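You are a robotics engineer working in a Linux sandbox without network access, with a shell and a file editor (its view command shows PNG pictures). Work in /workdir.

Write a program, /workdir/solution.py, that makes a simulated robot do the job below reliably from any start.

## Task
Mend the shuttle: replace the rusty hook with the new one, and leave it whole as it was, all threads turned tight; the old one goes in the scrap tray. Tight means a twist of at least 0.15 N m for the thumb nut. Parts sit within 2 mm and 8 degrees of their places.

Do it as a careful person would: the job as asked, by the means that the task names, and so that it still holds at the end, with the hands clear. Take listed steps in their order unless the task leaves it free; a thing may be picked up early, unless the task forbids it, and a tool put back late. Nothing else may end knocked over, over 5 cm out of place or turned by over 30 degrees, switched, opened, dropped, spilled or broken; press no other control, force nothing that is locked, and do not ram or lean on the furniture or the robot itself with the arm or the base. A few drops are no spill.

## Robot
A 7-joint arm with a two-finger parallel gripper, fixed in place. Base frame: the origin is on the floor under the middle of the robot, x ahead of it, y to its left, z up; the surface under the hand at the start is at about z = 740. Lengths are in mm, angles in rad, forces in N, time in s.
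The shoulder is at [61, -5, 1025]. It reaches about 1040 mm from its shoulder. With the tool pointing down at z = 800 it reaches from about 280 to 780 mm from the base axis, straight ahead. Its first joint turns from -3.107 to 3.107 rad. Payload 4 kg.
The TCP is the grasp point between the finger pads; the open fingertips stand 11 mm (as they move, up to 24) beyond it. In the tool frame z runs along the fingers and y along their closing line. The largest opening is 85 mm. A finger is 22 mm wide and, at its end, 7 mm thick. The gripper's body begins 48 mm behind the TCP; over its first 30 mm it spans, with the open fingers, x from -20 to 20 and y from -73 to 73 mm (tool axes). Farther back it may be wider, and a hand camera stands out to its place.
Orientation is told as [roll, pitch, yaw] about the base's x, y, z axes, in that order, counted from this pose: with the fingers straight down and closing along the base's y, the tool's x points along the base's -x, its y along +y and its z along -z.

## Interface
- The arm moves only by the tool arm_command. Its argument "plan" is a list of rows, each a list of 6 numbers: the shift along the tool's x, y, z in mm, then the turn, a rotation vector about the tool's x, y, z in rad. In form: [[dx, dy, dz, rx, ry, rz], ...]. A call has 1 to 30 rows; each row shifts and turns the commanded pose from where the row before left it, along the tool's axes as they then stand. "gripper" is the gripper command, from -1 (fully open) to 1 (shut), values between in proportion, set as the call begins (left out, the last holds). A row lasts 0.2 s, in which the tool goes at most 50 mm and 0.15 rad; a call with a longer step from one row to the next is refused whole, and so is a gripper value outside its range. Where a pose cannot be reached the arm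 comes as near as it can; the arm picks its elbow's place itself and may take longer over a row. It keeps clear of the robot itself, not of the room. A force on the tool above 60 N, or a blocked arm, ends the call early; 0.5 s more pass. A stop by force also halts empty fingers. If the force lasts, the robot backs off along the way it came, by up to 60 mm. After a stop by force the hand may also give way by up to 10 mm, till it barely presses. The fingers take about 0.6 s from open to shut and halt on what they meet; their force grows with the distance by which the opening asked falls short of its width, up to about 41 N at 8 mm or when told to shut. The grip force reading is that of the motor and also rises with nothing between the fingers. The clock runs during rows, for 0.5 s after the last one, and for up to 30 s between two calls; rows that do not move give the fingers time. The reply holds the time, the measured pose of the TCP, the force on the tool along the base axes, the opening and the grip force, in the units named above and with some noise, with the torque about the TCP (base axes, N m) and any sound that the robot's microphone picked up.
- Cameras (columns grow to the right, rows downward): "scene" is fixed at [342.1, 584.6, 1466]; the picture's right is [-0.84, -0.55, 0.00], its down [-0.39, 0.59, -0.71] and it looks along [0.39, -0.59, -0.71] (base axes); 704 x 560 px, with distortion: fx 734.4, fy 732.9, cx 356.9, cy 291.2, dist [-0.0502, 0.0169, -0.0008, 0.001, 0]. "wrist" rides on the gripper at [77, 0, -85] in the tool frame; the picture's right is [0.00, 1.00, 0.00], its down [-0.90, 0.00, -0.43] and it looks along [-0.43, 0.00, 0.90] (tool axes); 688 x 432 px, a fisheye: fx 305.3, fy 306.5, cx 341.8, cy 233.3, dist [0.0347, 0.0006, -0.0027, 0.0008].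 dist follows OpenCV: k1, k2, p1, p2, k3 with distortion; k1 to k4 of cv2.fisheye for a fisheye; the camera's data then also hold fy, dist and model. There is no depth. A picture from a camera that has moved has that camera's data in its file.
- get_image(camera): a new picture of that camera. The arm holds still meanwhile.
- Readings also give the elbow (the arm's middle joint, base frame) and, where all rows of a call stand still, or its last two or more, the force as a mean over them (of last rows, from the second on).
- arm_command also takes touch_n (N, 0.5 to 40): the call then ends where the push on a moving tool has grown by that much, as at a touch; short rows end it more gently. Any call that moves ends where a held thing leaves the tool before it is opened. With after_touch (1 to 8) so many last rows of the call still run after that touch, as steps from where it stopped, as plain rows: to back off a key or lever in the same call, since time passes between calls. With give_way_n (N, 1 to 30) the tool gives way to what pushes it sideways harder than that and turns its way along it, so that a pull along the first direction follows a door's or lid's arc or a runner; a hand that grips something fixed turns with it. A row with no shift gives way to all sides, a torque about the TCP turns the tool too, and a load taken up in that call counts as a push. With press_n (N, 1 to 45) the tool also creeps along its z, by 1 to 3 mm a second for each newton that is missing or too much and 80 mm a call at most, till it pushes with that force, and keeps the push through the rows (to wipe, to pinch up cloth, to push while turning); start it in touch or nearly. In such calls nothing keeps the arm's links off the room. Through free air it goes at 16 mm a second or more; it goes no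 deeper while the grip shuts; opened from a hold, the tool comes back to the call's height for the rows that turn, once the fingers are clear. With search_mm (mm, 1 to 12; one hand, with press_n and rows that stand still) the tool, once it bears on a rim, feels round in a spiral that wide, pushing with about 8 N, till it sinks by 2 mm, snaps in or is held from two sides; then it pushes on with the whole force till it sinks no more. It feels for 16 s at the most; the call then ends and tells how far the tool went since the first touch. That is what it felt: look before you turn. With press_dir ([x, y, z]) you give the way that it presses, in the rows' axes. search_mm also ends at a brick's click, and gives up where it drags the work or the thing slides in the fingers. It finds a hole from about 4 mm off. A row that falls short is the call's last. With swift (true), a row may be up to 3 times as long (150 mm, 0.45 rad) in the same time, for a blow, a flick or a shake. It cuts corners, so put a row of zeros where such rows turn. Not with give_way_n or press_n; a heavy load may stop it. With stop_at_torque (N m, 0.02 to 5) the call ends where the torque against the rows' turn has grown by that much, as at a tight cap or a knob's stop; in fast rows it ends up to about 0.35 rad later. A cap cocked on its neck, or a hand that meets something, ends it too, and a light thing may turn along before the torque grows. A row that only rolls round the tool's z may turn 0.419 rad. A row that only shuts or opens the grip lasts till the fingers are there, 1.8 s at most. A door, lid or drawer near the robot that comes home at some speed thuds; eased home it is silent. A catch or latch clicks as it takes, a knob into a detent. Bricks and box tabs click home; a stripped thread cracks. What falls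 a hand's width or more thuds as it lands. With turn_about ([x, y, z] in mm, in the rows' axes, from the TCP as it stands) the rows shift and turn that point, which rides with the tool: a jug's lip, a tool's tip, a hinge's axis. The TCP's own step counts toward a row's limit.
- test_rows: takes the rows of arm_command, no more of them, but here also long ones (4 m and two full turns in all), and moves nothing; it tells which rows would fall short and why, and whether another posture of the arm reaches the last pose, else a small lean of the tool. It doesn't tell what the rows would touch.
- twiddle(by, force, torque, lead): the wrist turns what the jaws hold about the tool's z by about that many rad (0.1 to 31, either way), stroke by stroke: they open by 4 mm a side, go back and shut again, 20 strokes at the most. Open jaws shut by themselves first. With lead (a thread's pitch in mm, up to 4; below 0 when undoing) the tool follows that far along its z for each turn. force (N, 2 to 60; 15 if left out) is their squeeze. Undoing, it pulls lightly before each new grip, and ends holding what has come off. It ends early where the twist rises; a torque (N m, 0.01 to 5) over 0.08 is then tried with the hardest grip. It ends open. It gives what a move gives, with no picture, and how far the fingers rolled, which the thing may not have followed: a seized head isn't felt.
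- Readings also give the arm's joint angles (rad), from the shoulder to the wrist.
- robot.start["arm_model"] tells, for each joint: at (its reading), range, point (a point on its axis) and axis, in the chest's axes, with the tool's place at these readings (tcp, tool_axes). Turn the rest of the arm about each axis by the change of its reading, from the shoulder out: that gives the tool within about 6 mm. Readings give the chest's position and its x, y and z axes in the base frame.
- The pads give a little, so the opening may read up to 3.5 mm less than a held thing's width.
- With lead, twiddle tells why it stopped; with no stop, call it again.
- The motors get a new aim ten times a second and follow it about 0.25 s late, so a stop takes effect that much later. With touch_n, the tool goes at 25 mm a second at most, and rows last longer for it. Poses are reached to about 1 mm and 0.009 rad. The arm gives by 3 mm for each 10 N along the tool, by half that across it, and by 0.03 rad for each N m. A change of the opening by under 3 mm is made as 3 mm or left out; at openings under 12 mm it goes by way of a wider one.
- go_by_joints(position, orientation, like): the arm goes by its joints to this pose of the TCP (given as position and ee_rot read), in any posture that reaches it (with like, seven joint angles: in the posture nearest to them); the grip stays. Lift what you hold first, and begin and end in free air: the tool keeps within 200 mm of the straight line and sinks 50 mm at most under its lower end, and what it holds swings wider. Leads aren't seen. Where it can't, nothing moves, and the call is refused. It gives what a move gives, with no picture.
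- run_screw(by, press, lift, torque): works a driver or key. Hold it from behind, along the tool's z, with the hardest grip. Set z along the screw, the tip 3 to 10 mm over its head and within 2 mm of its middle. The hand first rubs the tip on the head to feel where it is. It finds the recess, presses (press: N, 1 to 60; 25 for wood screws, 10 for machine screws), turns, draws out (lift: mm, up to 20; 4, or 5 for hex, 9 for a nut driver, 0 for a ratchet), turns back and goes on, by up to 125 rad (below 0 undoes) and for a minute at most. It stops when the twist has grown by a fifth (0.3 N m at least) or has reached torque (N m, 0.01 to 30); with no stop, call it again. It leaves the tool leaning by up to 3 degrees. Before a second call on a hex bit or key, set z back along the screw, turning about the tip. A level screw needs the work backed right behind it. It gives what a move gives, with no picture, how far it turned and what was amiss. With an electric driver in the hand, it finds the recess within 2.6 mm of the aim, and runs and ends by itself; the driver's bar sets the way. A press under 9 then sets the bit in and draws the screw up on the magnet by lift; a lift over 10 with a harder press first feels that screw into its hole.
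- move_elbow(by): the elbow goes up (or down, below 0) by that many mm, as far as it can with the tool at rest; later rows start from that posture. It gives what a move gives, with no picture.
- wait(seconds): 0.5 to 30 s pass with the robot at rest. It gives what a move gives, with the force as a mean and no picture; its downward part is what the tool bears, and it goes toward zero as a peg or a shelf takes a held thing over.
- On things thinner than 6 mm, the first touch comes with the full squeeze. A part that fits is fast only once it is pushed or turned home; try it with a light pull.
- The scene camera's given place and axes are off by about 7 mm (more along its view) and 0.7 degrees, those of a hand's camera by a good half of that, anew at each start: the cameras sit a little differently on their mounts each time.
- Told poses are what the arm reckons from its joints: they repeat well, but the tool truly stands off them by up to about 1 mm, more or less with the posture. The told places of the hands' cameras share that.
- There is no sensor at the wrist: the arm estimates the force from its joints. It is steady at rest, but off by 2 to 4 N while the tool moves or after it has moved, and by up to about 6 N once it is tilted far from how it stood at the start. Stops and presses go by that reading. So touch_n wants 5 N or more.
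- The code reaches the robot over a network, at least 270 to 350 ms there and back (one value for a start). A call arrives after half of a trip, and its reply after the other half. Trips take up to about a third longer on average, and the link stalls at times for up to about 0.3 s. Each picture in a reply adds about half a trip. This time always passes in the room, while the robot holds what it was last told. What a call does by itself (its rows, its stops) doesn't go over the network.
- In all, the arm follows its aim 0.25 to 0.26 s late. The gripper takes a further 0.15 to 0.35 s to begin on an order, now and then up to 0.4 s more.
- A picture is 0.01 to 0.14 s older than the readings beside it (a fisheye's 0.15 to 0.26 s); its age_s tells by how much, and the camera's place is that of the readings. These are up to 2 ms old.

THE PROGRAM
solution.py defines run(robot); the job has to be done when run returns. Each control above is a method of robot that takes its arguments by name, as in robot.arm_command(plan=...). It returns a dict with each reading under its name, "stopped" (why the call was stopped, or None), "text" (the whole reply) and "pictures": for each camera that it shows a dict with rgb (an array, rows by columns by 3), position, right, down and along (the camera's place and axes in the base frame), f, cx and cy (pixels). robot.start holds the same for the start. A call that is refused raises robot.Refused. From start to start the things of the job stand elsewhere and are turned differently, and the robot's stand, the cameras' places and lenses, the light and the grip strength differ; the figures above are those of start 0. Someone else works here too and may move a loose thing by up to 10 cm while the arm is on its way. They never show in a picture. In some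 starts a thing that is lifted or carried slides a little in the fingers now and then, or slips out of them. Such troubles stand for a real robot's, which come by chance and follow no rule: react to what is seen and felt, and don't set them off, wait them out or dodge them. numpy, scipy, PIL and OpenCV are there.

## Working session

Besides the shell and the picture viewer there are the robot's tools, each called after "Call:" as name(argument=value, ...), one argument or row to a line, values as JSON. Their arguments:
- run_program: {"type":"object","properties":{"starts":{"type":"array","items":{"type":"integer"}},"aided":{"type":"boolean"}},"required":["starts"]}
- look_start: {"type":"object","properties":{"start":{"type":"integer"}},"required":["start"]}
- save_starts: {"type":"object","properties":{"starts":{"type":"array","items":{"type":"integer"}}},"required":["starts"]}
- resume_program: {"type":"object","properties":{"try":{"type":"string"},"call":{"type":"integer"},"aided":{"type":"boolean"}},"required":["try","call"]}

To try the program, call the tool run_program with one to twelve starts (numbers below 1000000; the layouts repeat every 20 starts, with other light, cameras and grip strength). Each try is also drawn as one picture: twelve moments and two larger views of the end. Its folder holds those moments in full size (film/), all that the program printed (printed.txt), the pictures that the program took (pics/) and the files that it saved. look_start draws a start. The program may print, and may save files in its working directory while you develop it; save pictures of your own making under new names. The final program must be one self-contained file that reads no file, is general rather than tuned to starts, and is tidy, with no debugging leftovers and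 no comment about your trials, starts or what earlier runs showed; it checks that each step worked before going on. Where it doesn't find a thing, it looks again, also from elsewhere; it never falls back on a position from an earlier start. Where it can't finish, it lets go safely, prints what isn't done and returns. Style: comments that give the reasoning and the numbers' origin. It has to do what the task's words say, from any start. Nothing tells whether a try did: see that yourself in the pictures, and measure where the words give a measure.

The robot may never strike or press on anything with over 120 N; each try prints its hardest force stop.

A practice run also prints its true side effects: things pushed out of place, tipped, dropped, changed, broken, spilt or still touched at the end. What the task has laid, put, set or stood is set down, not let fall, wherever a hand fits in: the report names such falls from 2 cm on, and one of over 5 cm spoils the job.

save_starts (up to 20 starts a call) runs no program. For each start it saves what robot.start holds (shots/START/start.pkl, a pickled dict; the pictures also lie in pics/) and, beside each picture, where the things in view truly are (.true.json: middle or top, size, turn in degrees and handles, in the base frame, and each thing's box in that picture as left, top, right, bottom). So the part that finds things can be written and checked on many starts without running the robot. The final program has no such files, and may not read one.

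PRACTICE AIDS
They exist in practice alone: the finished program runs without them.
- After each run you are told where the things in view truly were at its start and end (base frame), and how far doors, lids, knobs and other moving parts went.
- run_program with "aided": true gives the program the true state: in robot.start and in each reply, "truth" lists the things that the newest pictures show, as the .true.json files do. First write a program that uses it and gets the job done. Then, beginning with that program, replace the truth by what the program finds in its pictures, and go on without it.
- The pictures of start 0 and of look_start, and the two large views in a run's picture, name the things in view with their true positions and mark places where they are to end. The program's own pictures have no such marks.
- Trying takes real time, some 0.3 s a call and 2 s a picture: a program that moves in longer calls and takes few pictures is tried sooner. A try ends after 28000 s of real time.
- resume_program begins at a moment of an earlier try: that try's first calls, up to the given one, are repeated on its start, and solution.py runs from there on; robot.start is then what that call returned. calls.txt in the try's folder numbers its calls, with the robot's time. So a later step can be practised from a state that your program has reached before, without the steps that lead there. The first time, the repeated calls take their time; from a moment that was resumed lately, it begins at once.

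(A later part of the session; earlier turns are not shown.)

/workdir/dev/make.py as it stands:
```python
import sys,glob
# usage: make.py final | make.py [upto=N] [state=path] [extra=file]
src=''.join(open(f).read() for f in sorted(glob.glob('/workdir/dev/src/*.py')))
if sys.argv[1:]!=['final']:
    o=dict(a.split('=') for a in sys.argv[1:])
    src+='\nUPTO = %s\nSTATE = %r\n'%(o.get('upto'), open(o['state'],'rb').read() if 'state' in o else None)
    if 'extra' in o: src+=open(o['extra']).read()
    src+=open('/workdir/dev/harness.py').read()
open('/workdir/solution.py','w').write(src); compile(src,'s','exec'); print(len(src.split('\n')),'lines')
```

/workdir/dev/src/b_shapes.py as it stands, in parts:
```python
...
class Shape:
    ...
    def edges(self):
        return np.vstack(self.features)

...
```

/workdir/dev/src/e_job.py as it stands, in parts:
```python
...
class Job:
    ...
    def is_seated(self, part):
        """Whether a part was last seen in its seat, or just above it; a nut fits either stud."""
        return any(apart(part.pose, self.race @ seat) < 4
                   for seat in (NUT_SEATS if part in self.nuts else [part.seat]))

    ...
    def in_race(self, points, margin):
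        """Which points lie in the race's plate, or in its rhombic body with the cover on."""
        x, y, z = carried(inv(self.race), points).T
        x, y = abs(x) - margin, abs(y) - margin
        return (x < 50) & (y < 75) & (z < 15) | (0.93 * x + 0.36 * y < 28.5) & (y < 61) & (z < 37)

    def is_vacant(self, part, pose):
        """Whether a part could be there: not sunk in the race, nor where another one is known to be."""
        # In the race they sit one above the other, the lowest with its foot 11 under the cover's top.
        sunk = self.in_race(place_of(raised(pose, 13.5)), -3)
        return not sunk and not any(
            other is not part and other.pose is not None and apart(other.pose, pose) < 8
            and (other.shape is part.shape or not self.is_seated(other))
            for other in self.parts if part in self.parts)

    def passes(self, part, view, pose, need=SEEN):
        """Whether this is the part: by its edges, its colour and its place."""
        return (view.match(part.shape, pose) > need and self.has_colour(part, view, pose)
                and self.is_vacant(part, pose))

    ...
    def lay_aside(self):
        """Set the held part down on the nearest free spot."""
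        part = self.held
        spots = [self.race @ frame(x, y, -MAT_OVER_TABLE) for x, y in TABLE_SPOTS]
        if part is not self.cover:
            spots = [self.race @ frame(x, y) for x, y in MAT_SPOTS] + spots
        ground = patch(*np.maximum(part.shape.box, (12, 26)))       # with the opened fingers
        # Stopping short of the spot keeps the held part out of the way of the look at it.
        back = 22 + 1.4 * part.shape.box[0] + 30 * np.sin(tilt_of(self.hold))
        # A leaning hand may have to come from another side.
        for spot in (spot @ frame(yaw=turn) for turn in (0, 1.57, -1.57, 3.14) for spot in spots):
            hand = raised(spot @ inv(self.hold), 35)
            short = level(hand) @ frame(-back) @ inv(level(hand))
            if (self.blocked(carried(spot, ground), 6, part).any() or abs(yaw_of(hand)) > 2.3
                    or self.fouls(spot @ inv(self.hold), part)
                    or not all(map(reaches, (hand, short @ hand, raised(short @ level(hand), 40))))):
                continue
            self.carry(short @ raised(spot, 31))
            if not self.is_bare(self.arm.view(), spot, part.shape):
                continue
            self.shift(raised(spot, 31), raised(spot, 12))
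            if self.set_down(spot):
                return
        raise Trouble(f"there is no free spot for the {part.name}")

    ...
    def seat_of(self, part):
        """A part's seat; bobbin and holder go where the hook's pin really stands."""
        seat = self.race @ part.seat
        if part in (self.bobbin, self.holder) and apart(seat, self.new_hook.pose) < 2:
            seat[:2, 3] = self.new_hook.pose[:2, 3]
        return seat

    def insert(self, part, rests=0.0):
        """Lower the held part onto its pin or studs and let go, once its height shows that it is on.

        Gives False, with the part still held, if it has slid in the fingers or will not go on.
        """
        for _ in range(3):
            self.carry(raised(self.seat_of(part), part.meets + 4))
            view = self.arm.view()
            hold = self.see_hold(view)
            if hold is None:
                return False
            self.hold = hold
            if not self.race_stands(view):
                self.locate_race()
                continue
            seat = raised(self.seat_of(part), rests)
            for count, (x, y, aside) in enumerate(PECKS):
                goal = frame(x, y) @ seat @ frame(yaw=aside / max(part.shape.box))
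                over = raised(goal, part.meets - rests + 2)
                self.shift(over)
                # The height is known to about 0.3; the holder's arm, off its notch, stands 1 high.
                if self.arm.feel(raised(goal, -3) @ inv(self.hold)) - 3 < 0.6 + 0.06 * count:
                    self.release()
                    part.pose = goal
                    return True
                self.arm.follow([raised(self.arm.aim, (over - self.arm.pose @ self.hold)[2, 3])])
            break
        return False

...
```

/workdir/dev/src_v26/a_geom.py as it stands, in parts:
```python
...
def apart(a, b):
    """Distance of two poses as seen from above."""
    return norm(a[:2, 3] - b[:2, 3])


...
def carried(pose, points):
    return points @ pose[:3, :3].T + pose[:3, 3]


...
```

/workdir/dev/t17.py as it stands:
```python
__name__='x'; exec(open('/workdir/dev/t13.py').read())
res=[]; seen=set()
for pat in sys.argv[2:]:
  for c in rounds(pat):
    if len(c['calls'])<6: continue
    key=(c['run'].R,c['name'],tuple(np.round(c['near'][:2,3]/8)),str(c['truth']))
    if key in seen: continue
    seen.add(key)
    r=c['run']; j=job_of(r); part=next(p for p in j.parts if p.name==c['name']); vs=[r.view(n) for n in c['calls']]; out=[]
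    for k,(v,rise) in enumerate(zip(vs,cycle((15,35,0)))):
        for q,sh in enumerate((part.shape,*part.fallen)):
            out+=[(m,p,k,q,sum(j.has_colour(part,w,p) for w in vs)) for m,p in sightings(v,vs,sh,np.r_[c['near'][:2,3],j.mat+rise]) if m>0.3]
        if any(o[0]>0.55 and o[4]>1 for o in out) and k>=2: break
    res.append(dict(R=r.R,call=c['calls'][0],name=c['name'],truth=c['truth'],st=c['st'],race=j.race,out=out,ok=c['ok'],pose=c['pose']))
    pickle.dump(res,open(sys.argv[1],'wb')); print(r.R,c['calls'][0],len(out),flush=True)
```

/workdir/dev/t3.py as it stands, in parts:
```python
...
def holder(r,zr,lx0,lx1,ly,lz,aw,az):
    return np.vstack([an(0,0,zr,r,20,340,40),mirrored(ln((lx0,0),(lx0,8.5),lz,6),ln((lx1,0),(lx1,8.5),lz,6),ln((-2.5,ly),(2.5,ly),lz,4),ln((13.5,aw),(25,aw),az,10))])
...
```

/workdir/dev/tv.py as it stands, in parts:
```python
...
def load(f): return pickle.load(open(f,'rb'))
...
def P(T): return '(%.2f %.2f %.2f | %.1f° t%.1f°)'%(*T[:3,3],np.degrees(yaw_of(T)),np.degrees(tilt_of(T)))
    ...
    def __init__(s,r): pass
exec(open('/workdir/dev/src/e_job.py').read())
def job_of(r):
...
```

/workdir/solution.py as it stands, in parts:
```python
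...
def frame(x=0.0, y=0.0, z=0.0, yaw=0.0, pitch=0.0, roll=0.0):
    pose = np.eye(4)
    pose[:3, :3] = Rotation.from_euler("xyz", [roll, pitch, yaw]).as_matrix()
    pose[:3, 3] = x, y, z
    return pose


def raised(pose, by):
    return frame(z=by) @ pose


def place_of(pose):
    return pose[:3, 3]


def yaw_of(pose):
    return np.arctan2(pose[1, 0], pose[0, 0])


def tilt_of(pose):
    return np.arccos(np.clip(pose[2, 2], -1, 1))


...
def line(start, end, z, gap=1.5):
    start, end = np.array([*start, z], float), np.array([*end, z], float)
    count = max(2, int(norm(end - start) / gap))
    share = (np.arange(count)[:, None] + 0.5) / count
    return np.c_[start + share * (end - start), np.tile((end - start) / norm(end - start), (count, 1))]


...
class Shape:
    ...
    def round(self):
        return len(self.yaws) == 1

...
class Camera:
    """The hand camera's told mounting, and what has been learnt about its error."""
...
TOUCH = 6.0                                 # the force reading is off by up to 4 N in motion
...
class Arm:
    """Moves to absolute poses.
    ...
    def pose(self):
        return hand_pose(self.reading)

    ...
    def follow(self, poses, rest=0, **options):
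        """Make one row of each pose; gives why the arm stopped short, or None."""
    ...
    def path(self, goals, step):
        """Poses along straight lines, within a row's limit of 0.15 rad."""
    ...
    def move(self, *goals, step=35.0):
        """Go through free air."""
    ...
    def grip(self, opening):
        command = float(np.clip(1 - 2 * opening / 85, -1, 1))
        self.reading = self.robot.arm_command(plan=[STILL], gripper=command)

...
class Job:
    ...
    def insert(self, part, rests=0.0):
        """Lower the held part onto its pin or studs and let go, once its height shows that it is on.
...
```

View /workdir/pics/a.png

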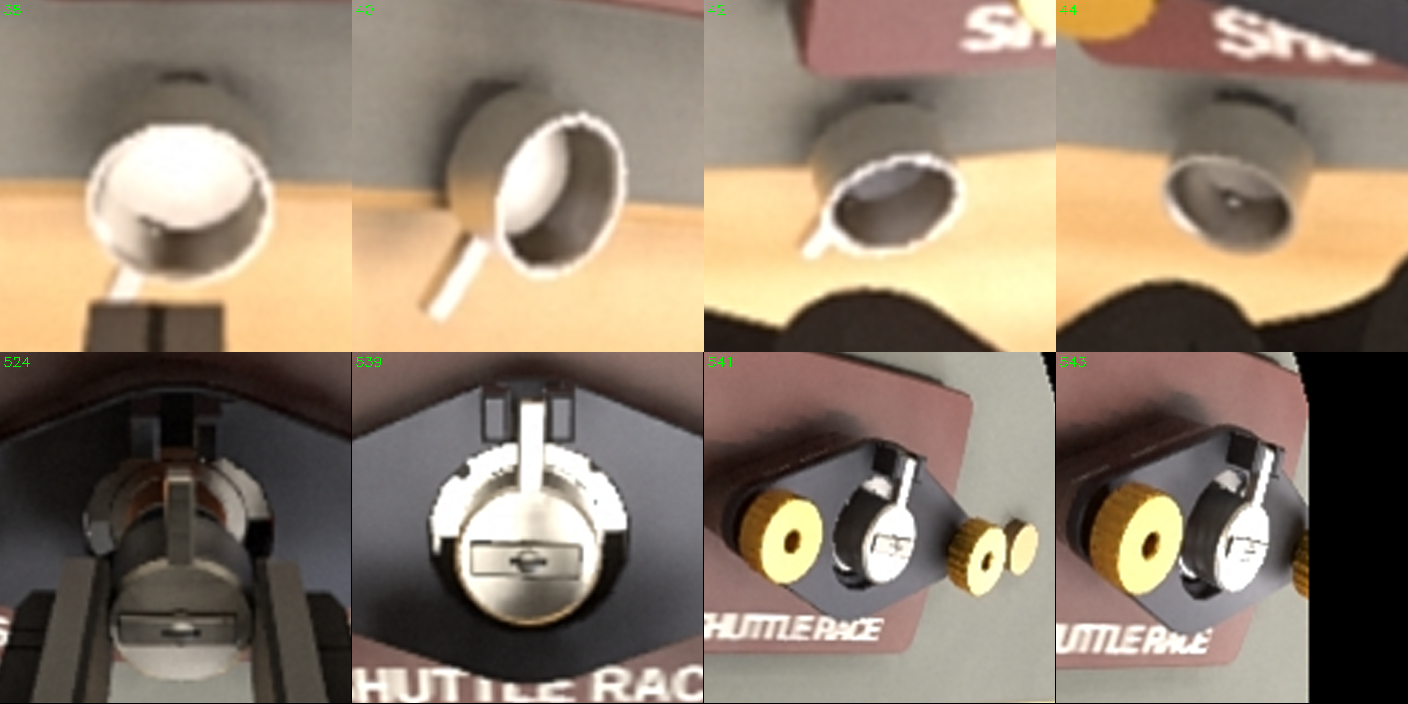

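```bash
cd /workdir; cat dev/src/*.py > solution.py; cat >> solution.py <<'E'

def run(robot):
    Camera.__init__ = lambda s, r: None
    arm = Arm(robot)
    base = arm.pose
    def show(w): print(w, place_of(arm.pose).round(2), np.degrees([yaw_of(arm.pose), tilt_of(arm.pose)]).round(1), arm.reading['contact_force'])
    show('start')
    for d in (2, 3, 4, 5, 6, 7, 8):
        arm.follow([raised(base, -d)], rest=2); show(d)
    arm.follow([raised(base, -1.5)], rest=2); show('eased')
    arm.grip(36)
    arm.move(raised(arm.aim, 25), step=10)
    arm.grip(0)
    for _ in range(2):
        arm.move(raised(base, 13))
        arm.follow(arm.path([raised(base, -2)], 0.7), touch_n=TOUCH)
        print('top over first stop', round(arm.pose[2, 3] - base[2, 3], 2), arm.pose[2, 3].round(2))
        arm.move(raised(arm.aim, 8))
E
```

```text
(no output)
```

Call:
resume_program(
  try="024_start63",
  call=529,
)

```text
start 63: the program ran to its end; ended at 1239 s after 17 calls; force stops 0; side effects: none; picture: runs/032_start63/film.png
truly, at the start (base frame, mm): new hook middle [654.0, -95.0, 770.0], turned -90.0 degrees; race cover middle [658.0, 55.0, 792.0], turned -90.0 degrees; bobbin holder middle [665.0, 55.0, 793.0], turned -90.0 degrees; thumb nut middle [658.0, 105.0, 797.0], turned -90.0 degrees; thumb nut middle [658.0, 5.0, 797.0], turned -90.0 degrees; rusty hook middle [662.0, 55.0, 788.0], turned -90.0 degrees; scrap top [660.0, 280.0, 757.0], turned -90.0 degrees; shuttle race middle [658.0, 55.0, 776.0], turned -90.0 degrees; shuttle repair board middle [720.0, 55.0, 750.0], turned -90.0 degrees
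truly, at the end (base frame, mm): new hook middle [663.0, 55.0, 788.0], turned -89.0 degrees; race cover middle [659.0, 55.0, 792.0], turned -90.0 degrees; bobbin holder middle [665.0, 55.0, 794.0], turned -90.0 degrees; thumb nut middle [658.0, 105.0, 797.0], turned -175.0 degrees; thumb nut middle [659.0, 5.0, 797.0], turned -164.0 degrees; rusty hook middle [654.0, 276.0, 766.0], turned -91.0 degrees; scrap top [660.0, 280.0, 757.0], turned -90.0 degrees; shuttle race middle [659.0, 55.0, 776.0], turned -90.0 degrees; shuttle repair board middle [720.0, 55.0, 750.0], turned -90.0 degrees; scrap tray middle [660.0, 280.0, 764.0], turned -90.0 degrees; shuttle leaflet middle [980.0, 55.0, 873.0], turned -90.0 degrees
start [656.9  54.8 816.8] [-0.3  0.1] [-0.3, -0.3, 1.4]
2 [656.5  54.7 816.7] [-0.3  0.2] [0.2, 0.3, 3.4]
3 [656.9  54.8 816.6] [-0.3  0.2] [-0.8, -0.1, 5.2]
4 [656.8  54.8 816.5] [-0.3  0.3] [-0.4, 0.3, 6.3]
5 [656.8  54.8 816.5] [-0.3  0.3] [-0.9, 0.2, 7.9]
6 [656.9  54.8 816.5] [-0.3  0.3] [-1.5, 0.1, 9.4]
7 [656.9  54.8 816.4] [-0.3  0.3] [-2.0, 0.1, 11.0]
8 [656.9  54.9 816.4] [-0.3  0.4] [-1.6, -0.8, 12.4]
eased [656.8  54.8 816.6] [-0.3  0.3] [0.3, 0.3, 3.7]
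top over first stop 8.6 825.4
top over first stop 8.6 825.4
```

```bash
cd /workdir; cp dev/final_v26.py solution.py; cat > dev/t18.py <<'E'
exec(open('/workdir/dev/tv.py').read())
def T(s): 
    v=[float(x) for x in re.findall(r'-?\d+\.?\d*',s)[:4]]; return frame(*v[:3],np.radians(v[3]))
rows=[]
for f in sorted(glob.glob('/workdir/runs/0[12]*/log.txt')):
    if f.split('/')[-2]<'016': continue
    hook=bob=race=None; ins=False; k=0
    for l in open(f):
        m=re.search(r'< check_seat\((new hook|bobbin)\) = None pose (\(.*?\)) in race (\(.*?\))',l)
        if m:
            if m[1]=='bobbin': bob=T(m[3])
            else: hook=T(m[3])
        m=re.search(r'< locate_race\(\) = None race (\(.*?\))',l)
        if m: race=T(m[1])
        if '> insert(bobbin holder' in l: ins=True; k=0; hold=None
        if '< insert(bobbin holder' in l or '! insert(' in l: ins=False
        if ins:
            m=re.search(r'< see_hold\(.*?\) = (\(.*?\))',l)
            if m: hold=T(m[1])
            m=re.search(r"touch_n': 6.0\} t\d+ (\(.*?\))",l)
            if m: hand=T(m[1])
            m=re.search(r'< feel\(\(.*\)\) = (\S+)',l)
            if m and hold is not None and 'step' not in l and bob is not None and race is not None:
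                p=inv(race)@hand@hold; rows.append((f.split('/')[-2],k,float(m[1])-3,*p[:2,3],*hook[:2,3],*bob[:2,3],np.degrees(yaw_of(p)))); k+=1
print(len(rows))
A=np.array([r[1:] for r in rows]); h=A[:,1]
kind=np.where(h<0.65,0,np.where(h<2.2,1,np.where(h<6,2,3)))
print('first pecks',np.bincount(kind[A[:,0]==0]),'later',np.bincount(kind[A[:,0]>0]))
im=np.full((500,1500,3),255,np.uint8)
for i,ref in enumerate((0*A[:,4:6],A[:,4:6],A[:,6:8])):
    d=A[:,2:4]-ref
    for q in range(4): print(['race','hook','bobbin'][i],['in','1mm','lugs','top'][q],(kind==q).sum(),d[kind==q].mean(0),d[kind==q].std(0))
    cv2.line(im,(500*i,250),(500*i+500,250),(200,)*3); cv2.line(im,(500*i+250,0),(500*i+250,500),(200,)*3); cv2.circle(im,(500*i+250,250),100,(200,)*3)
    for p,q,k in zip(d,kind,A[:,0]): cv2.circle(im,(int(500*i+250+100*p[0]),int(250-100*p[1])),5,[(0,170,0),(255,0,0),(0,200,255),(0,0,255)][q],-1 if k==0 else 1)
cv2.imwrite('/workdir/pics/a.png',im)
E
python3 dev/t18.py; wc -l /tmp/a.txt /tmp/b.txt; pgrep -f t17.py
```

```text
90
first pecks [30  7  0  4] later [ 8 16  4 21]
race in 38 [0.11 0.04] [0.5  0.42]
race 1mm 23 [ 0.03 -0.13] [0.68 0.37]
race lugs 4 [0.29 0.16] [0.45 0.83]
race top 25 [0.07 0.13] [0.79 0.68]
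hook in 38 [0.29 0.  ] [0.42 0.43]
hook 1mm 23 [0.19 0.02] [0.57 0.42]
hook lugs 4 [ 0.33 -0.03] [0.4  0.65]
hook top 25 [0.26 0.1 ] [0.8  0.55]
bobbin in 38 [ 0.22 -0.1 ] [0.56 0.46]
bobbin 1mm 23 [ 0.53 -0.2 ] [0.71 0.49]
bobbin lugs 4 [0.58 0.02] [0.41 0.82]
bobbin top 25 [0.53 0.12] [0.83 0.69]
  30 /tmp/a.txt
  47 /tmp/b.txt
  77 total
8521
8522
```

View /workdir/pics/a.png

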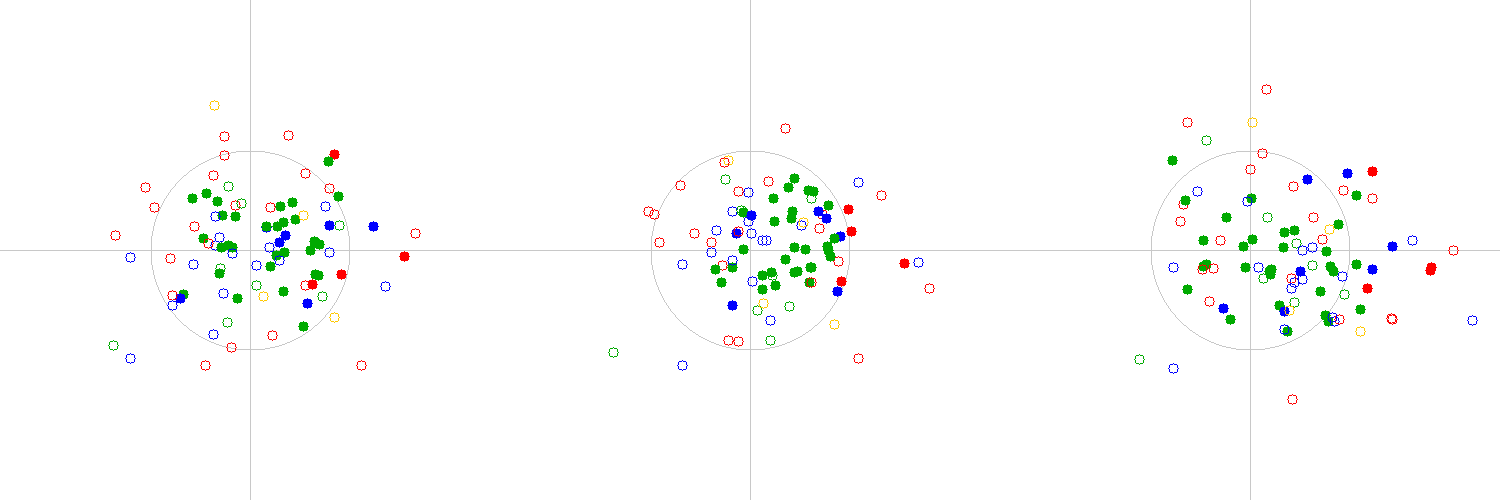

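```bash
cd /workdir; cat > dev/t19.py <<'E'
exec(open('/workdir/dev/tv.py').read())
def T(s): 
    v=[float(x) for x in re.findall(r'-?\d+\.?\d*',s)[:4]]; return frame(*v[:3],np.radians(v[3]))
D={}
for f in sorted(glob.glob('/workdir/runs/0[12]*/log.txt')):
    if f.split('/')[-2]<'016': continue
    name=None
    for l in open(f):
        m=re.search(r'> insert\((.*?),',l)
        if m: name=m[1]; k=0; hold=None
        if '< insert(' in l or '! insert(' in l: name=None
        if name:
            if '< see_hold' in l: hold=1
            m=re.search(r"touch_n': 6.0\} t\d+ (\(.*?\))",l)
            if m: hand=T(m[1])
            m=re.search(r'< feel\((\(.*\))\) = (\S+)',l)
            if m and hold and 'step' not in l:
                g=T(m[1]); D.setdefault(name,[]).append((k,float(m[2])-3,*(hand-g)[:2,3],*g[:2,3])); k+=1
for n,A in D.items():
    A=np.array(A); F=A[A[:,0]==0]; ok=F[:,1]<0.65
    print(n,len(A),'first',len(F),'miss',(~ok).sum(),'bias all',F[:,2:4].mean(0),F[:,2:4].std(0),'missed',F[~ok,2:4].mean(0) if (~ok).any() else '', 'later',A[A[:,0]>0,2:4].mean(0) if (A[:,0]>0).any() else '')
    for x in (558,608,658,708):
        s=abs(F[:,4]-x)<25
        if s.any(): print('     x',x,s.sum(),F[s,2:4].mean(0),F[s,2:4].std(0))
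E
python3 dev/t19.py; wc -l /tmp/a.txt /tmp/b.txt
```

```text
new hook 58 first 42 miss 7 bias all [0.06 0.11] [0.33 0.28] missed [0.01 0.19] later [ 0.14 -0.06]
     x 558 3 [-0.21 -0.01] [0.12 0.5 ]
     x 608 17 [0.04 0.04] [0.28 0.26]
     x 658 13 [0.12 0.22] [0.34 0.19]
     x 708 7 [0.08 0.02] [0.42 0.17]
bobbin 46 first 42 miss 7 bias all [ 0.11 -0.03] [0.44 0.39] missed [ 0.26 -0.09] later [ 0.12 -0.  ]
     x 558 3 [ 0.53 -0.05] [0.14 0.32]
     x 608 17 [-0.04  0.11] [0.48 0.33]
     x 658 13 [ 0.24 -0.26] [0.44 0.4 ]
     x 708 7 [0.06 0.06] [0.23 0.39]
race cover 41 first 41 miss 0 bias all [ 0.21 -0.06] [0.29 0.24] missed  later 
     x 558 3 [ 0.14 -0.04] [0.06 0.28]
     x 608 17 [ 0.19 -0.13] [0.24 0.18]
     x 658 12 [0.29 0.08] [0.38 0.26]
     x 708 7 [ 0.19 -0.13] [0.29 0.19]
thumb nut 116 first 80 miss 19 bias all [-0.13  0.05] [0.34 0.24] missed [0.02 0.03] later [-0.15  0.04]
     x 558 6 [-0.2  -0.07] [0.23 0.15]
     x 608 32 [-0.18  0.08] [0.35 0.27]
     x 658 24 [0.06 0.06] [0.34 0.2 ]
     x 708 14 [-0.19 -0.02] [0.23 0.26]
bobbin holder 90 first 41 miss 11 bias all [0.44 0.05] [0.41 0.33] missed [0.63 0.03] later [ 0.06 -0.02]
     x 558 3 [0.48 0.43] [0.23 0.31]
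     x 608 16 [0.47 0.06] [0.32 0.34]
     x 658 13 [0.46 0.02] [0.5  0.31]
     x 708 7 [0.44 0.03] [0.35 0.26]
  30 /tmp/a.txt
  47 /tmp/b.txt
  77 total
```

```bash
cd /workdir; cat >> dev/t18.py <<'E'
F=A[A[:,0]==0]; kf=kind[A[:,0]==0]
for c in (0,0.1,0.2,0.3):
    r=norm(F[:,2:4]-F[:,6:8]-[c,0],axis=1); print(c,'in',np.sort(r[kf==0])[-8:],'miss',np.sort(r[kf>0]))
for share in (0,0.5,1):
    p=F[:,2:4]+share*(F[:,6:8]-F[:,4:6]); r=norm(p-F[:,6:8]-[0.1,0],axis=1); print(share,(r>0.9).sum(),(r>1.1).sum(),'off race',np.sort(norm(p,axis=1))[-6:])
E
python3 dev/t18.py | tail -7; ps -o pid,etime,time,cmd -p 8521,8522; sleep 420; wc -l /tmp/a.txt /tmp/b.txt
```

```text
0 in [0.9  0.93 0.99 1.06 1.08 1.18 1.2  1.26] miss [0.55 0.64 0.71 0.91 1.24 1.24 1.24 1.43 1.46 1.81 1.83]
0.1 in [0.86 0.9  0.92 0.98 0.99 1.11 1.17 1.24] miss [0.46 0.67 0.69 0.85 1.14 1.14 1.16 1.33 1.37 1.71 1.73]
0.2 in [0.85 0.88 0.92 0.93 0.98 1.03 1.09 1.32] miss [0.37 0.64 0.75 0.79 1.04 1.05 1.09 1.23 1.29 1.61 1.63]
0.3 in [0.82 0.86 0.87 0.94 1.   1.01 1.07 1.39] miss [0.3  0.62 0.75 0.81 0.94 0.96 1.02 1.13 1.22 1.51 1.53]
0 13 10 off race [0.95 1.04 1.19 1.25 1.28 1.54]
0.5 7 3 off race [1.05 1.06 1.2  1.22 1.41 1.56]
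1 3 1 off race [1.23 1.28 1.28 1.45 1.46 1.93]
  PID     ELAPSED     TIME CMD
  31 /tmp/a.txt
  52 /tmp/b.txt
  83 total
```

```bash
cd /workdir; tail -n 3 /tmp/a.txt; tail -n 2 /tmp/b.txt; cat > dev/t20.py <<'E'
exec(open('/workdir/dev/tv.py').read())
CEN={'thumb nut':(0,0,7),'bobbin':(0,0,6),'bobbin holder':(7,0,8),'race cover':(0,0,7.5),'new hook':(4,0,9),'rusty hook':(4,0,9)}
res=load('/tmp/r1.pk')+load('/tmp/r2.pk')
j=Job(None)
for c in res:
    j.race=c['race']; part=next(p for p in j.parts if p.name==c['name'])
    ts=[np.array(v[0]) for k,v in c['truth'].items() if k.replace('shuttle ','').rstrip('2')==c['name']]
    seen=[]
    for m,p,k,q,col in sorted(c['out'],key=lambda o:-o[0]):
        if m<0.37 or col<2 or any(norm(place_of(p-s))<4 for s in seen): continue
        seen.append(p)
        e=min([norm(carried(p,np.array(CEN[c['name']]))-t) for t in ts],default=-1)
        old=j.in_race(place_of(raised(p,13.5)),-3)
        pts=part.shape.edges[:,:3]; pts=np.vstack([pts,pts*[1,1,0]])
        sh=[j.in_race(carried(raised(p,r),pts),mg).mean() for r,mg in ((13.5,-3),(13.5,0),(7,-1))]
        loc=inv(j.race)@p
        if old: continue
        if e<5 and sh[2]==0: continue
        print(c['R'][-2:],c['call'],c['name'][:13].ljust(13),'TRUE ' if e<5 else 'false','m%.2f q%d e%.0f'%(m,q,e),P(loc),np.array(sh))
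E
python3 dev/t20.py
```

```text
58 1232 90 dist 144  | two 0 0.00 / 0.28 | one 0 0.00 / 0.29 | one55 0 0.00 / 0.32
58 1287 90 dist 144  | two 0 0.00 / 0.28 | one 0 0.00 / 0.30 | one55 0 0.00 / 0.31
58 1344 90 dist 144  | two 0 0.00 / 0.28 | one 0 0.00 / 0.30 | one55 0 0.00 / 0.34
/workdir/runs/022_start59 62 4
/workdir/runs/022_start59 85 4
74 257 bobbin        false m0.53 q0 e39 (-59.00 -113.25 2.51 | 34.8° t11.0°) [0. 0. 0.]
74 281 bobbin        false m0.49 q0 e38 (-57.95 -112.43 3.26 | 0.3° t7.8°) [0. 0. 0.]
74 437 thumb nut     false m0.39 q0 e51 (-0.92 -0.28 29.87 | -51.3° t5.4°) [0.   0.   0.29]
75 38 bobbin holder false m0.44 q1 e171 (19.17 -15.81 26.30 | -141.1° t72.8°) [0.06 0.15 0.21]
76 316 new hook      false m0.42 q1 e103 (-0.18 1.12 29.80 | 33.3° t177.0°) [0.15 0.15 0.72]
76 316 new hook      false m0.41 q1 e12 (-7.20 -98.56 5.77 | 0.6° t179.1°) [0. 0. 0.]
77 72 bobbin holder false m0.42 q1 e116 (9.05 50.79 21.15 | -40.4° t80.5°) [0.24 0.44 0.55]
77 174 bobbin holder false m0.42 q1 e176 (15.52 -45.47 23.92 | 51.8° t87.8°) [0.21 0.26 0.32]
77 296 bobbin holder false m0.38 q0 e277 (-1.58 -147.55 9.86 | -4.1° t114.7°) [0. 0. 0.]
56 116 bobbin holder false m0.41 q1 e10 (-41.26 108.84 13.87 | 98.9° t176.9°) [0. 0. 0.]
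56 165 bobbin holder false m0.42 q1 e9 (-38.91 87.01 13.85 | 97.9° t178.5°) [0.   0.02 0.  ]
56 208 bobbin holder false m0.38 q1 e9 (-38.50 86.82 13.79 | 87.8° t177.8°) [0.   0.02 0.  ]
56 228 bobbin holder false m0.38 q1 e10 (-38.43 86.92 13.81 | 90.2° t177.2°) [0. 0. 0.]
56 268 bobbin holder false m0.41 q0 e6 (-46.32 85.67 -2.09 | 5.3° t17.1°) [0.   0.04 0.03]
56 339 bobbin holder TRUE  m0.42 q0 e4 (-41.25 84.26 2.57 | -3.0° t17.1°) [0.   0.   0.05]
57 97 thumb nut     false m0.47 q0 e50 (-5.06 121.00 0.16 | 0.1° t5.7°) [0. 0. 0.]
57 246 bobbin        false m0.52 q0 e59 (-58.24 -113.30 2.24 | 51.3° t8.7°) [0. 0. 0.]
57 295 rusty hook    false m0.41 q0 e6 (-2.16 80.66 5.69 | -31.6° t28.0°) [0.   0.   0.01]
57 541 thumb nut     false m0.49 q0 e113 (-0.26 0.07 29.42 | 51.2° t6.1°) [0.   0.   0.38]
57 541 thumb nut     false m0.47 q0 e23 (-3.93 123.81 0.55 | 44.2° t8.4°) [0. 0. 0.]
57 561 thumb nut     false m0.44 q0 e5 (-19.65 101.35 -4.50 | -102.5° t1.1°) [0. 0. 0.]
57 561 thumb nut     false m0.42 q0 e24 (-2.72 118.63 0.19 | 51.1° t3.0°) [0. 0. 0.]
58 100 thumb nut     false m0.59 q0 e51 (-0.49 0.51 29.79 | 101.8° t3.9°) [0.   0.   0.34]
58 100 thumb nut     false m0.50 q0 e33 (-4.40 120.99 -0.10 | 102.4° t4.7°) [0. 0. 0.]
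58 130 thumb nut     false m0.42 q0 e64 (-5.18 119.87 0.57 | 101.6° t4.0°) [0. 0. 0.]
58 220 thumb nut     false m0.55 q0 e125 (-0.94 -1.27 30.20 | -0.0° t4.9°) [0.   0.   0.19]
58 283 bobbin        false m0.47 q0 e70 (-57.90 -112.43 2.53 | 51.2° t8.3°) [0. 0. 0.]
58 283 bobbin        false m0.37 q0 e143 (-140.73 48.52 -18.55 | 51.5° t15.8°) [0. 0. 0.]
58 307 bobbin        false m0.50 q0 e70 (-57.51 -111.71 3.21 | 0.0° t6.7°) [0. 0. 0.]
58 307 bobbin        false m0.45 q0 e144 (-141.48 50.00 -20.31 | 103.2° t5.5°) [0. 0. 0.]
58 330 bobbin        false m0.48 q0 e70 (-57.53 -112.06 2.98 | 51.4° t8.1°) [0. 0. 0.]
58 330 bobbin        false m0.43 q0 e144 (-141.28 49.70 -20.14 | 103.3° t7.3°) [0. 0. 0.]
58 330 bobbin        TRUE  m0.39 q0 e4 (-44.08 -47.86 12.68 | 33.9° t27.7°) [0.   0.   0.02]
58 353 bobbin        false m0.47 q0 e72 (-57.58 -112.97 2.21 | 51.4° t9.0°) [0. 0. 0.]
58 353 bobbin        false m0.45 q0 e147 (-141.73 49.96 -20.49 | -0.0° t5.1°) [0. 0. 0.]
58 374 bobbin        false m0.48 q0 e71 (-57.88 -112.14 2.69 | 51.4° t7.4°) [0. 0. 0.]
58 374 bobbin        false m0.42 q0 e147 (-141.70 49.96 -20.50 | 103.5° t6.3°) [0. 0. 0.]
58 398 bobbin        false m0.47 q0 e73 (-57.94 -113.47 1.84 | 42.5° t8.9°) [0. 0. 0.]
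58 398 bobbin        false m0.42 q0 e149 (-141.90 49.93 -20.45 | 51.7° t4.9°) [0. 0. 0.]
58 519 bobbin        false m0.48 q0 e66 (-57.70 -113.50 1.62 | 51.5° t7.7°) [0. 0. 0.]
58 543 bobbin        false m0.46 q0 e64 (-57.64 -111.91 2.97 | 0.0° t7.5°) [0. 0. 0.]
58 752 thumb nut     false m0.48 q0 e51 (-0.50 -0.09 29.95 | 0.0° t4.7°) [0.   0.   0.26]
```

```bash
cd /workdir; pkill -f t17.py; pkill -f t15.py; python3 - <<'E'
def sub(f,a,b):
    s=open(f).read(); assert s.count(a)==1,(f,a,s.count(a)); open(f,'w').write(s.replace(a,b))
J='dev/src/e_job.py'
s=open(J).read(); i=s.index('    def is_vacant('); j=s.index('    def passes(')
s=s[:i]+'''    def is_vacant(self, part, pose):
        """Whether a thing could be there: not sunk in the race, nor where another is known to be."""
        if part is self.tray:
            return not self.in_race(place_of(pose), 0)
        # No part gets deeper into the race than its seat; a seen height may be off by 5.5.
        rim = part.shape.edges[:, :3]
        body = carried(raised(pose, 37 - part.seat[2, 3] + 5.5), np.vstack([rim, rim * [1, 1, 0]]))
        return self.in_race(body, -1).mean() < 0.1 and not any(
            other is not part and other.pose is not None and apart(other.pose, pose) < 8
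            and (other.shape is part.shape or not self.is_seated(other)) for other in self.parts)

'''+s[j:]
open(J,'w').write(s)
sub(J,'abs(yaw_of(hand)) > 2.3','abs(yaw_of(hand)) > 1.7')
sub(J,'''        """A part's seat; bobbin and holder go where the hook's pin really stands."""
        seat = self.race @ part.seat
        if part in (self.bobbin, self.holder) and apart(seat, self.new_hook.pose) < 2:
            seat[:2, 3] = self.new_hook.pose[:2, 3]
        return seat
''','''        """A part's seat; bobbin and holder go where the parts that they go over really stand."""
        seat = self.race @ part.seat
        under = {self.bobbin: [self.new_hook], self.holder: [self.new_hook, self.bobbin]}.get(part, [])
        places = [other.pose[:2, 3] for other in under if apart(seat, other.pose) < 2]
        if places:
            seat[:2, 3] = np.mean(places, axis=0)
        return seat
''')
sub(J,"# The height is known to about 0.3; the holder's arm, off its notch, stands 1 high.","# The height is known to about 0.3. The holder can catch 1 high, which will do in the end.")
E
cat > dev/t20.py <<'E'
exec(open('/workdir/dev/tv.py').read())
CEN={'thumb nut':(0,0,7),'bobbin':(0,0,6),'bobbin holder':(7,0,8),'race cover':(0,0,7.5),'new hook':(4,0,9),'rusty hook':(4,0,9)}
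res=load('/tmp/r1.pk')+load('/tmp/r2.pk')
j=Job(None); n=0
for c in res:
    j.race=c['race']; part=next(p for p in j.parts if p.name==c['name'])
    ts=[np.array(v[0]) for k,v in c['truth'].items() if k.replace('shuttle ','').rstrip('2')==c['name']]
    for m,p,k,q,col in sorted(c['out'],key=lambda o:-o[0]):
        if m<0.4 or col<2: continue
        e=min([norm(carried(p,np.array(CEN[c['name']]))-t) for t in ts],default=-1)
        old=not j.in_race(place_of(raised(p,13.5)),-3); new=j.is_vacant(part,p); n+=e<5
        if old!=new or q>1: print(c['R'][-2:],c['call'],c['name'][:13].ljust(13),'TRUE ' if e<5 else 'false','m%.2f q%d e%.0f'%(m,q,e),P(inv(j.race)@p),old,'->',new)
print(len(res),'searches',n,'true sightings')
E
python3 dev/t20.py | awk '{k=$1" "$2" "$5" "$7; if(!(k in s)){s[k]=1; print}}'; grep -n "yaw_of(hand)) > 1.7" -B6 -A4 dev/src/e_job.py
```

```text
75 38 bobbin holder false m0.44 q1 e171 (19.17 -15.81 26.30 | -141.1° t72.8°) True -> False
75 197 bobbin holder TRUE  m0.53 q3 e2 (-124.35 70.47 -1.28 | -138.8° t87.8°) True -> True
77 72 bobbin holder TRUE  m0.45 q2 e1 (80.23 121.74 12.19 | 53.3° t92.6°) True -> True
77 72 bobbin holder false m0.42 q1 e116 (9.05 50.79 21.15 | -40.4° t80.5°) True -> False
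77 174 bobbin holder false m0.42 q1 e176 (15.52 -45.47 23.92 | 51.8° t87.8°) True -> False
57 541 thumb nut     false m0.49 q0 e113 (-0.26 0.07 29.42 | 51.2° t6.1°) True -> False
58 100 thumb nut     false m0.59 q0 e51 (-0.49 0.51 29.79 | 101.8° t3.9°) True -> False
58 220 thumb nut     false m0.55 q0 e125 (-0.94 -1.27 30.20 | -0.0° t4.9°) True -> False
58 752 thumb nut     false m0.48 q0 e51 (-0.50 -0.09 29.95 | 0.0° t4.7°) True -> False
58 1107 bobbin holder TRUE  m0.46 q2 e2 (-15.48 145.23 11.52 | 50.5° t91.8°) True -> True
80 searches 181 true sightings
544-        # Stopping short of the spot keeps the held part out of the way of the look at it.
545-        back = 22 + 1.4 * part.shape.box[0] + 30 * np.sin(tilt_of(self.hold))
546-        # A leaning hand may have to come from another side.
547-        for spot in (spot @ frame(yaw=turn) for turn in (0, 1.57, -1.57, 3.14) for spot in spots):
548-            hand = raised(spot @ inv(self.hold), 35)
549-            short = level(hand) @ frame(-back) @ inv(level(hand))
550:            if (self.blocked(carried(spot, ground), 6, part).any() or abs(yaw_of(hand)) > 1.7
551-                    or self.fouls(spot @ inv(self.hold), part)
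552-                    or not all(map(reaches, (hand, short @ hand, raised(short @ level(hand), 40))))):
553-                continue
554-            self.carry(short @ raised(spot, 31))
```

```bash
cd /workdir; grep -n -B3 -A8 "EXP drop bobbin holder" runs/027_start75/log.txt | cut -c1-170 | head -30; sed -n 160,174p runs/027_start77/log.txt | cut -c1-170; cat > dev/x4.py <<'E'

_persist4 = Job.persist
def _p4(self, step, *a):
    if a and not hasattr(self, 'x4'):
        self.x4 = 1; self.holder.pose = frame(633.07, 6.83, 752.32); self.holder.upset = True
        self.arm.aim = self.arm.pose; self.arm.free_moves = 0
    return _persist4(self, step, *a)
Job.persist = _p4
E
python3 dev/make.py upto=1 state=runs/027_start75/state00.pk extra=dev/x4.py; sed -n 30,38p runs/027_start75/calls.txt
```

```text
98-   < feel((657.91 -44.39 839.14 0.3°), step=4) = -0.34 
99-      #33  {'plan': 3} t77 (641.10 -10.70 839.10 0.3°) F [1.6, -4.0, -3.0] Mz 0.09 w 24.4 g 30.4 q7 0.13 
100-      #34  {'plan': 7, 'gripper': 0.1} t80 (630.00 13.20 838.60 0.8°) F [0.0, -2.0, -2.3] Mz 0.09 w 38.4 g 0.0 q7 0.10 
101:EXP drop bobbin holder at [-24.87  50.98   0.  ]
102-   ! lay_aside() Trouble('test drop of bobbin holder')
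103-  ! take_off(bobbin holder) Trouble('test drop of bobbin holder')
104- > take_off(bobbin holder)
105-  > pick(bobbin holder)
106-      #35  {'plan': 1, 'gripper': 0.14} t82 (629.90 13.10 838.30 0.8°) F [-0.1, -2.1, -2.4] Mz 0.09 w 35.6 g 0.1 q7 0.10 
107-   > look_round(bobbin holder, (633.07 6.83 752.32 -0.4°))
108-      #36  {'plan': 1, 'gripper': 1.0} t83 (629.90 13.20 838.30 0.8°) F [-0.2, -2.1, -2.2] Mz 0.09 w 0.0 g 28.7 q7 0.10 
109-      #37  {'plan': 4} t85 (598.40 7.50 851.80 0.3°) F [-0.1, -0.6, -2.7] Mz 0.17 w 0.0 g 29.8 q7 0.10 
     < is_bare(view63, (698.10 175.17 752.72 0.0°), HOLDER) = True 
      #64  {'plan': 7} t172 (684.40 183.20 799.90 -29.9° t59.9) F [0.0, 0.5, -0.3] Mz 0.13 w 24.3 g 31.3 q7 -1.63 
      #65  {'plan': 11, 'touch_n': 6.0} t175 (683.70 183.40 788.60 -30.2° t60.2) F [0.5, 2.6, 0.0] Mz -0.07 w 24.3 g 31.1 q7 -1.65 stopped in row 11: the force on the too
      < feel((683.86 183.40 783.90 -30.0° t60.0)) = 4.70 
      #66  {'plan': 1, 'gripper': 0.15} t177 (683.80 183.50 788.60 -30.3° t60.2) F [0.8, 2.6, -0.2] Mz -0.07 w 36.5 g 0.1 q7 -1.65 
      #67  {'plan': 5} t178 (684.00 183.80 810.30 -30.3° t60.2) F [-0.3, 0.6, -2.7] Mz 0.1 w 36.5 g 0.0 q7 -1.62 
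     < set_down((698.10 175.17 752.72 0.0°)) = True 
    < lay_aside() = None 
   < stand_up(bobbin holder, []) = True 
      #68  {'plan': 3} t180 (684.20 183.40 840.60 -30.3° t60.1) F [-0.4, -0.1, 0.1] Mz 0.17 w 36.5 g 0.2 q7 -1.58 
      #69  {'plan': 1, 'gripper': 0.14} t181 (684.20 183.30 840.40 -30.2° t60.2) F [-0.4, -0.2, 0.0] Mz 0.18 w 36.5 g 0.0 q7 -1.58 
   > look_round(bobbin holder, (698.10 175.17 752.72 0.0°))
      #70  {'plan': 1, 'gripper': 1.0} t183 (684.40 183.90 841.00 -29.5° t60.0) F [-1.7, -1.0, -0.3] Mz 0.4 w 0.0 g 29.8 q7 -1.57 
      #71  {'plan': 11} t186 (663.40 175.40 854.00 -0.0°) F [-0.2, 0.6, 0.4] Mz 0.05 w 0.0 g 29.6 q7 -0.31 
      #72 view w=0.0 hand (663.40 175.40 854.00 -0.0°)
1407 lines
30 73.0 s arm_command
31 73.4 s get_image
32 75.8 s arm_command
33 77.3 s arm_command
34 80.0 s arm_command
35 81.6 s arm_command
36 83.1 s arm_command
37 84.7 s arm_command
38 85.2 s get_image
```

Call:
resume_program(
  try="027_start75",
  call=34,
)

```text
start 75: the program ran to its end; ended at 108 s after 16 calls; force stops 0; side effects: none; picture: runs/033_start75/film.png
truly, at the start (base frame, mm): new hook middle [654.0, -195.0, 770.0], turned -90.0 degrees; race cover middle [658.0, -45.0, 792.0], turned -90.0 degrees; bobbin holder middle [665.0, -45.0, 793.0], turned -90.0 degrees; thumb nut middle [658.0, 5.0, 797.0], turned -90.0 degrees; thumb nut middle [658.0, -95.0, 797.0], turned -90.0 degrees; rusty hook middle [662.0, -45.0, 788.0], turned -90.0 degrees; scrap top [660.0, 180.0, 757.0], turned -90.0 degrees; scrap tray middle [660.0, 180.0, 764.0], turned -90.0 degrees; shuttle race middle [658.0, -45.0, 776.0], turned -90.0 degrees; shuttle repair board middle [720.0, -45.0, 750.0], turned -90.0 degrees
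truly, at the end (base frame, mm): new hook middle [654.0, -195.0, 770.0], turned -90.0 degrees; shuttle bobbin middle [658.0, -45.0, 791.0], turned -90.0 degrees; race cover middle [658.0, -45.0, 792.0], turned -90.0 degrees; bobbin holder middle [534.0, 16.0, 750.0], turned -139.0 degrees; thumb nut middle [658.0, 5.0, 797.0], turned -90.0 degrees; thumb nut middle [658.0, -95.0, 797.0], turned -90.0 degrees; rusty hook middle [662.0, -45.0, 788.0], turned -90.0 degrees; scrap top [660.0, 180.0, 757.0], turned -90.0 degrees; shuttle race middle [658.0, -45.0, 776.0], turned -90.0 degrees; shuttle repair board middle [720.0, -45.0, 750.0], turned -90.0 degrees; scrap tray middle [660.0, 180.0, 764.0], turned -90.0 degrees
w, views, shape, np.r_[near[:2, 3], self.mat + rise]):
                       ~~~~~~~~~^^^^^^^^^^^^^^^^^^^^^^^^^^^^^^^^^^^^^^^^^^^^^^^^^^^^^^^^^
  File "solution.py", line 1338, in sightings
    L('    sightings', _fmt(view), _fmt(shape), [('%.2f' % m, P(p)) for m, p in sorted(out, key=lambda x: -x[0])[:2]])
                                   ~~~~^^^^^^^
  File "solution.py", line 1316, in _fmt
    if isinstance(x, Shape): return [k for k, v in globals().items() if v is x][0]
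                                    ~~~~~~~~~~~~~~~~~~~~~~~~~~~~~~~~~~~~~~~~~~~^^^
IndexError: list index out of range
```

```bash
cd /workdir; sed -i "s/return \[k for k, v in globals().items() if v is x\]\[0\]/return ([k for k, v in globals().items() if v is x] + ['FLANK'])[0]/" dev/harness.py; python3 dev/make.py upto=1 state=runs/027_start75/state00.pk extra=dev/x4.py
```

```text
1407 lines
```

Call:
resume_program(
  try="027_start75",
  call=34,
)

```text
start 75: the program ran to its end; ended at 770 s after 211 calls; force stops 0; side effects: none; picture: runs/034_start75/film.png
truly, at the start (base frame, mm): new hook middle [654.0, -195.0, 770.0], turned -90.0 degrees; race cover middle [658.0, -45.0, 792.0], turned -90.0 degrees; bobbin holder middle [665.0, -45.0, 793.0], turned -90.0 degrees; thumb nut middle [658.0, 5.0, 797.0], turned -90.0 degrees; thumb nut middle [658.0, -95.0, 797.0], turned -90.0 degrees; rusty hook middle [662.0, -45.0, 788.0], turned -90.0 degrees; scrap top [660.0, 180.0, 757.0], turned -90.0 degrees; scrap tray middle [660.0, 180.0, 764.0], turned -90.0 degrees; shuttle race middle [658.0, -45.0, 776.0], turned -90.0 degrees; shuttle repair board middle [720.0, -45.0, 750.0], turned -90.0 degrees
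truly, at the end (base frame, mm): new hook middle [654.0, -195.0, 770.0], turned -90.0 degrees; shuttle bobbin middle [658.0, -45.0, 791.0], turned -90.0 degrees; race cover middle [658.0, -45.0, 792.0], turned -90.0 degrees; bobbin holder middle [660.0, 75.0, 761.0], turned -90.0 degrees; thumb nut middle [658.0, 5.0, 797.0], turned -90.0 degrees; thumb nut middle [658.0, -95.0, 797.0], turned -90.0 degrees; rusty hook middle [662.0, -45.0, 788.0], turned -90.0 degrees; scrap top [660.0, 180.0, 757.0], turned -90.0 degrees; scrap tray middle [660.0, 180.0, 764.0], turned -90.0 degrees; shuttle race middle [658.0, -45.0, 776.0], turned -90.0 degrees; shuttle repair board middle [720.0, -45.0, 750.0], turned -90.0 degrees; shuttle leaflet middle [992.0, -35.0, 873.0], turned -91.0 degrees
The shuttle is mended.
```

```bash
cd /workdir; grep -E "look_round|stand_up|> find|< find|Trouble|grasp|lay_aside|FLANK.*\('0\.[4-9]" runs/034_start75/log.txt | cut -c1-200
```

```text
   > look_round(bobbin holder, (633.07 6.83 752.32 0.0°))
   < look_round(bobbin holder, (633.07 6.83 752.32 0.0°)) = True pose (668.01 -52.70 786.71 -143.7° t69.9) in race (10.09 -8.53 34.39 -143.7° t69.9)
   > stand_up(bobbin holder, [])
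   < stand_up(bobbin holder, []) = False 
   > look_round(bobbin holder, (668.01 -52.70 786.71 -143.7°))
   < look_round(bobbin holder, (668.01 -52.70 786.71 -143.7°)) = False pose (668.01 -52.70 786.71 -143.7°) in race (10.09 -8.53 34.39 -143.7°)
   > find(bobbin holder)
   < find(bobbin holder) = False pose (668.01 -52.70 786.71 -143.7°) in race (10.09 -8.53 34.39 -143.7°)
   > look_round(bobbin holder, (657.92 -44.16 752.32 -0.0°))
   < look_round(bobbin holder, (657.92 -44.16 752.32 -0.0°)) = False pose (668.01 -52.70 786.71 -143.7°) in race (10.09 -8.53 34.39 -143.7°)
   > look_round(bobbin holder, (767.92 -44.20 752.32 -0.0°))
   < look_round(bobbin holder, (767.92 -44.20 752.32 -0.0°)) = False pose (668.01 -52.70 786.71 -143.7°) in race (10.09 -8.53 34.39 -143.7°)
   > look_round(bobbin holder, (657.86 -214.16 752.32 -0.0°))
   < look_round(bobbin holder, (657.86 -214.16 752.32 -0.0°)) = False pose (668.01 -52.70 786.71 -143.7°) in race (10.09 -8.53 34.39 -143.7°)
   > look_round(bobbin holder, (657.99 125.84 752.32 -0.0°))
   < look_round(bobbin holder, (657.99 125.84 752.32 -0.0°)) = False pose (668.01 -52.70 786.71 -143.7°) in race (10.09 -8.53 34.39 -143.7°)
   > look_round(bobbin holder, (487.92 -44.09 752.32 -0.0°))
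    sightings view174 FLANK [('0.54', '(533.71 26.65 751.25 -138.8° t88.2)')]
    sightings view176 FLANK [('0.40', '(535.43 28.63 751.32 -138.1° t90.2)'), ('0.22', '(530.20 23.56 749.94 -150.9° t89.7)')]
    sightings view178 FLANK [('0.47', '(533.25 27.09 750.89 -139.7° t91.4)'), ('0.26', '(537.89 31.04 733.52 -148.0° t93.3)')]
    sightings view180 FLANK [('0.54', '(533.72 26.66 751.23 -138.8° t88.3)')]
    sightings view184 FLANK [('0.52', '(533.83 26.82 751.40 -138.7° t88.8)'), ('0.48', '(533.30 26.89 751.04 -139.5° t90.5)')]
    sightings view186 FLANK [('0.54', '(533.75 26.66 751.24 -138.8° t88.3)'), ('0.20', '(533.39 12.90 762.20 -61.4° t88.8)')]
   < look_round(bobbin holder, (487.92 -44.09 752.32 -0.0°)) = True pose (533.75 26.66 751.24 -138.8° t88.3) in race (-124.20 70.77 -1.08 -138.8° t88.3)
   > stand_up(bobbin holder, [(685.10 -71.13 805.64 -28.7° t27.4)])
    > lay_aside()
    < lay_aside() = None 
   < stand_up(bobbin holder, [(685.10 -71.13 805.64 -28.7° t27.4)]) = True 
   > look_round(bobbin holder, (599.88 -156.14 752.32 -0.0°))
   < look_round(bobbin holder, (599.88 -156.14 752.32 -0.0°)) = True pose (606.55 -160.87 752.11 7.7° t1.6) in race (-51.32 -116.73 -0.21 7.8° t1.6)
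   > grasp(bobbin holder, view219)
   < grasp(bobbin holder, view219) = True 
  > lay_aside()
  < lay_aside() = None 
```

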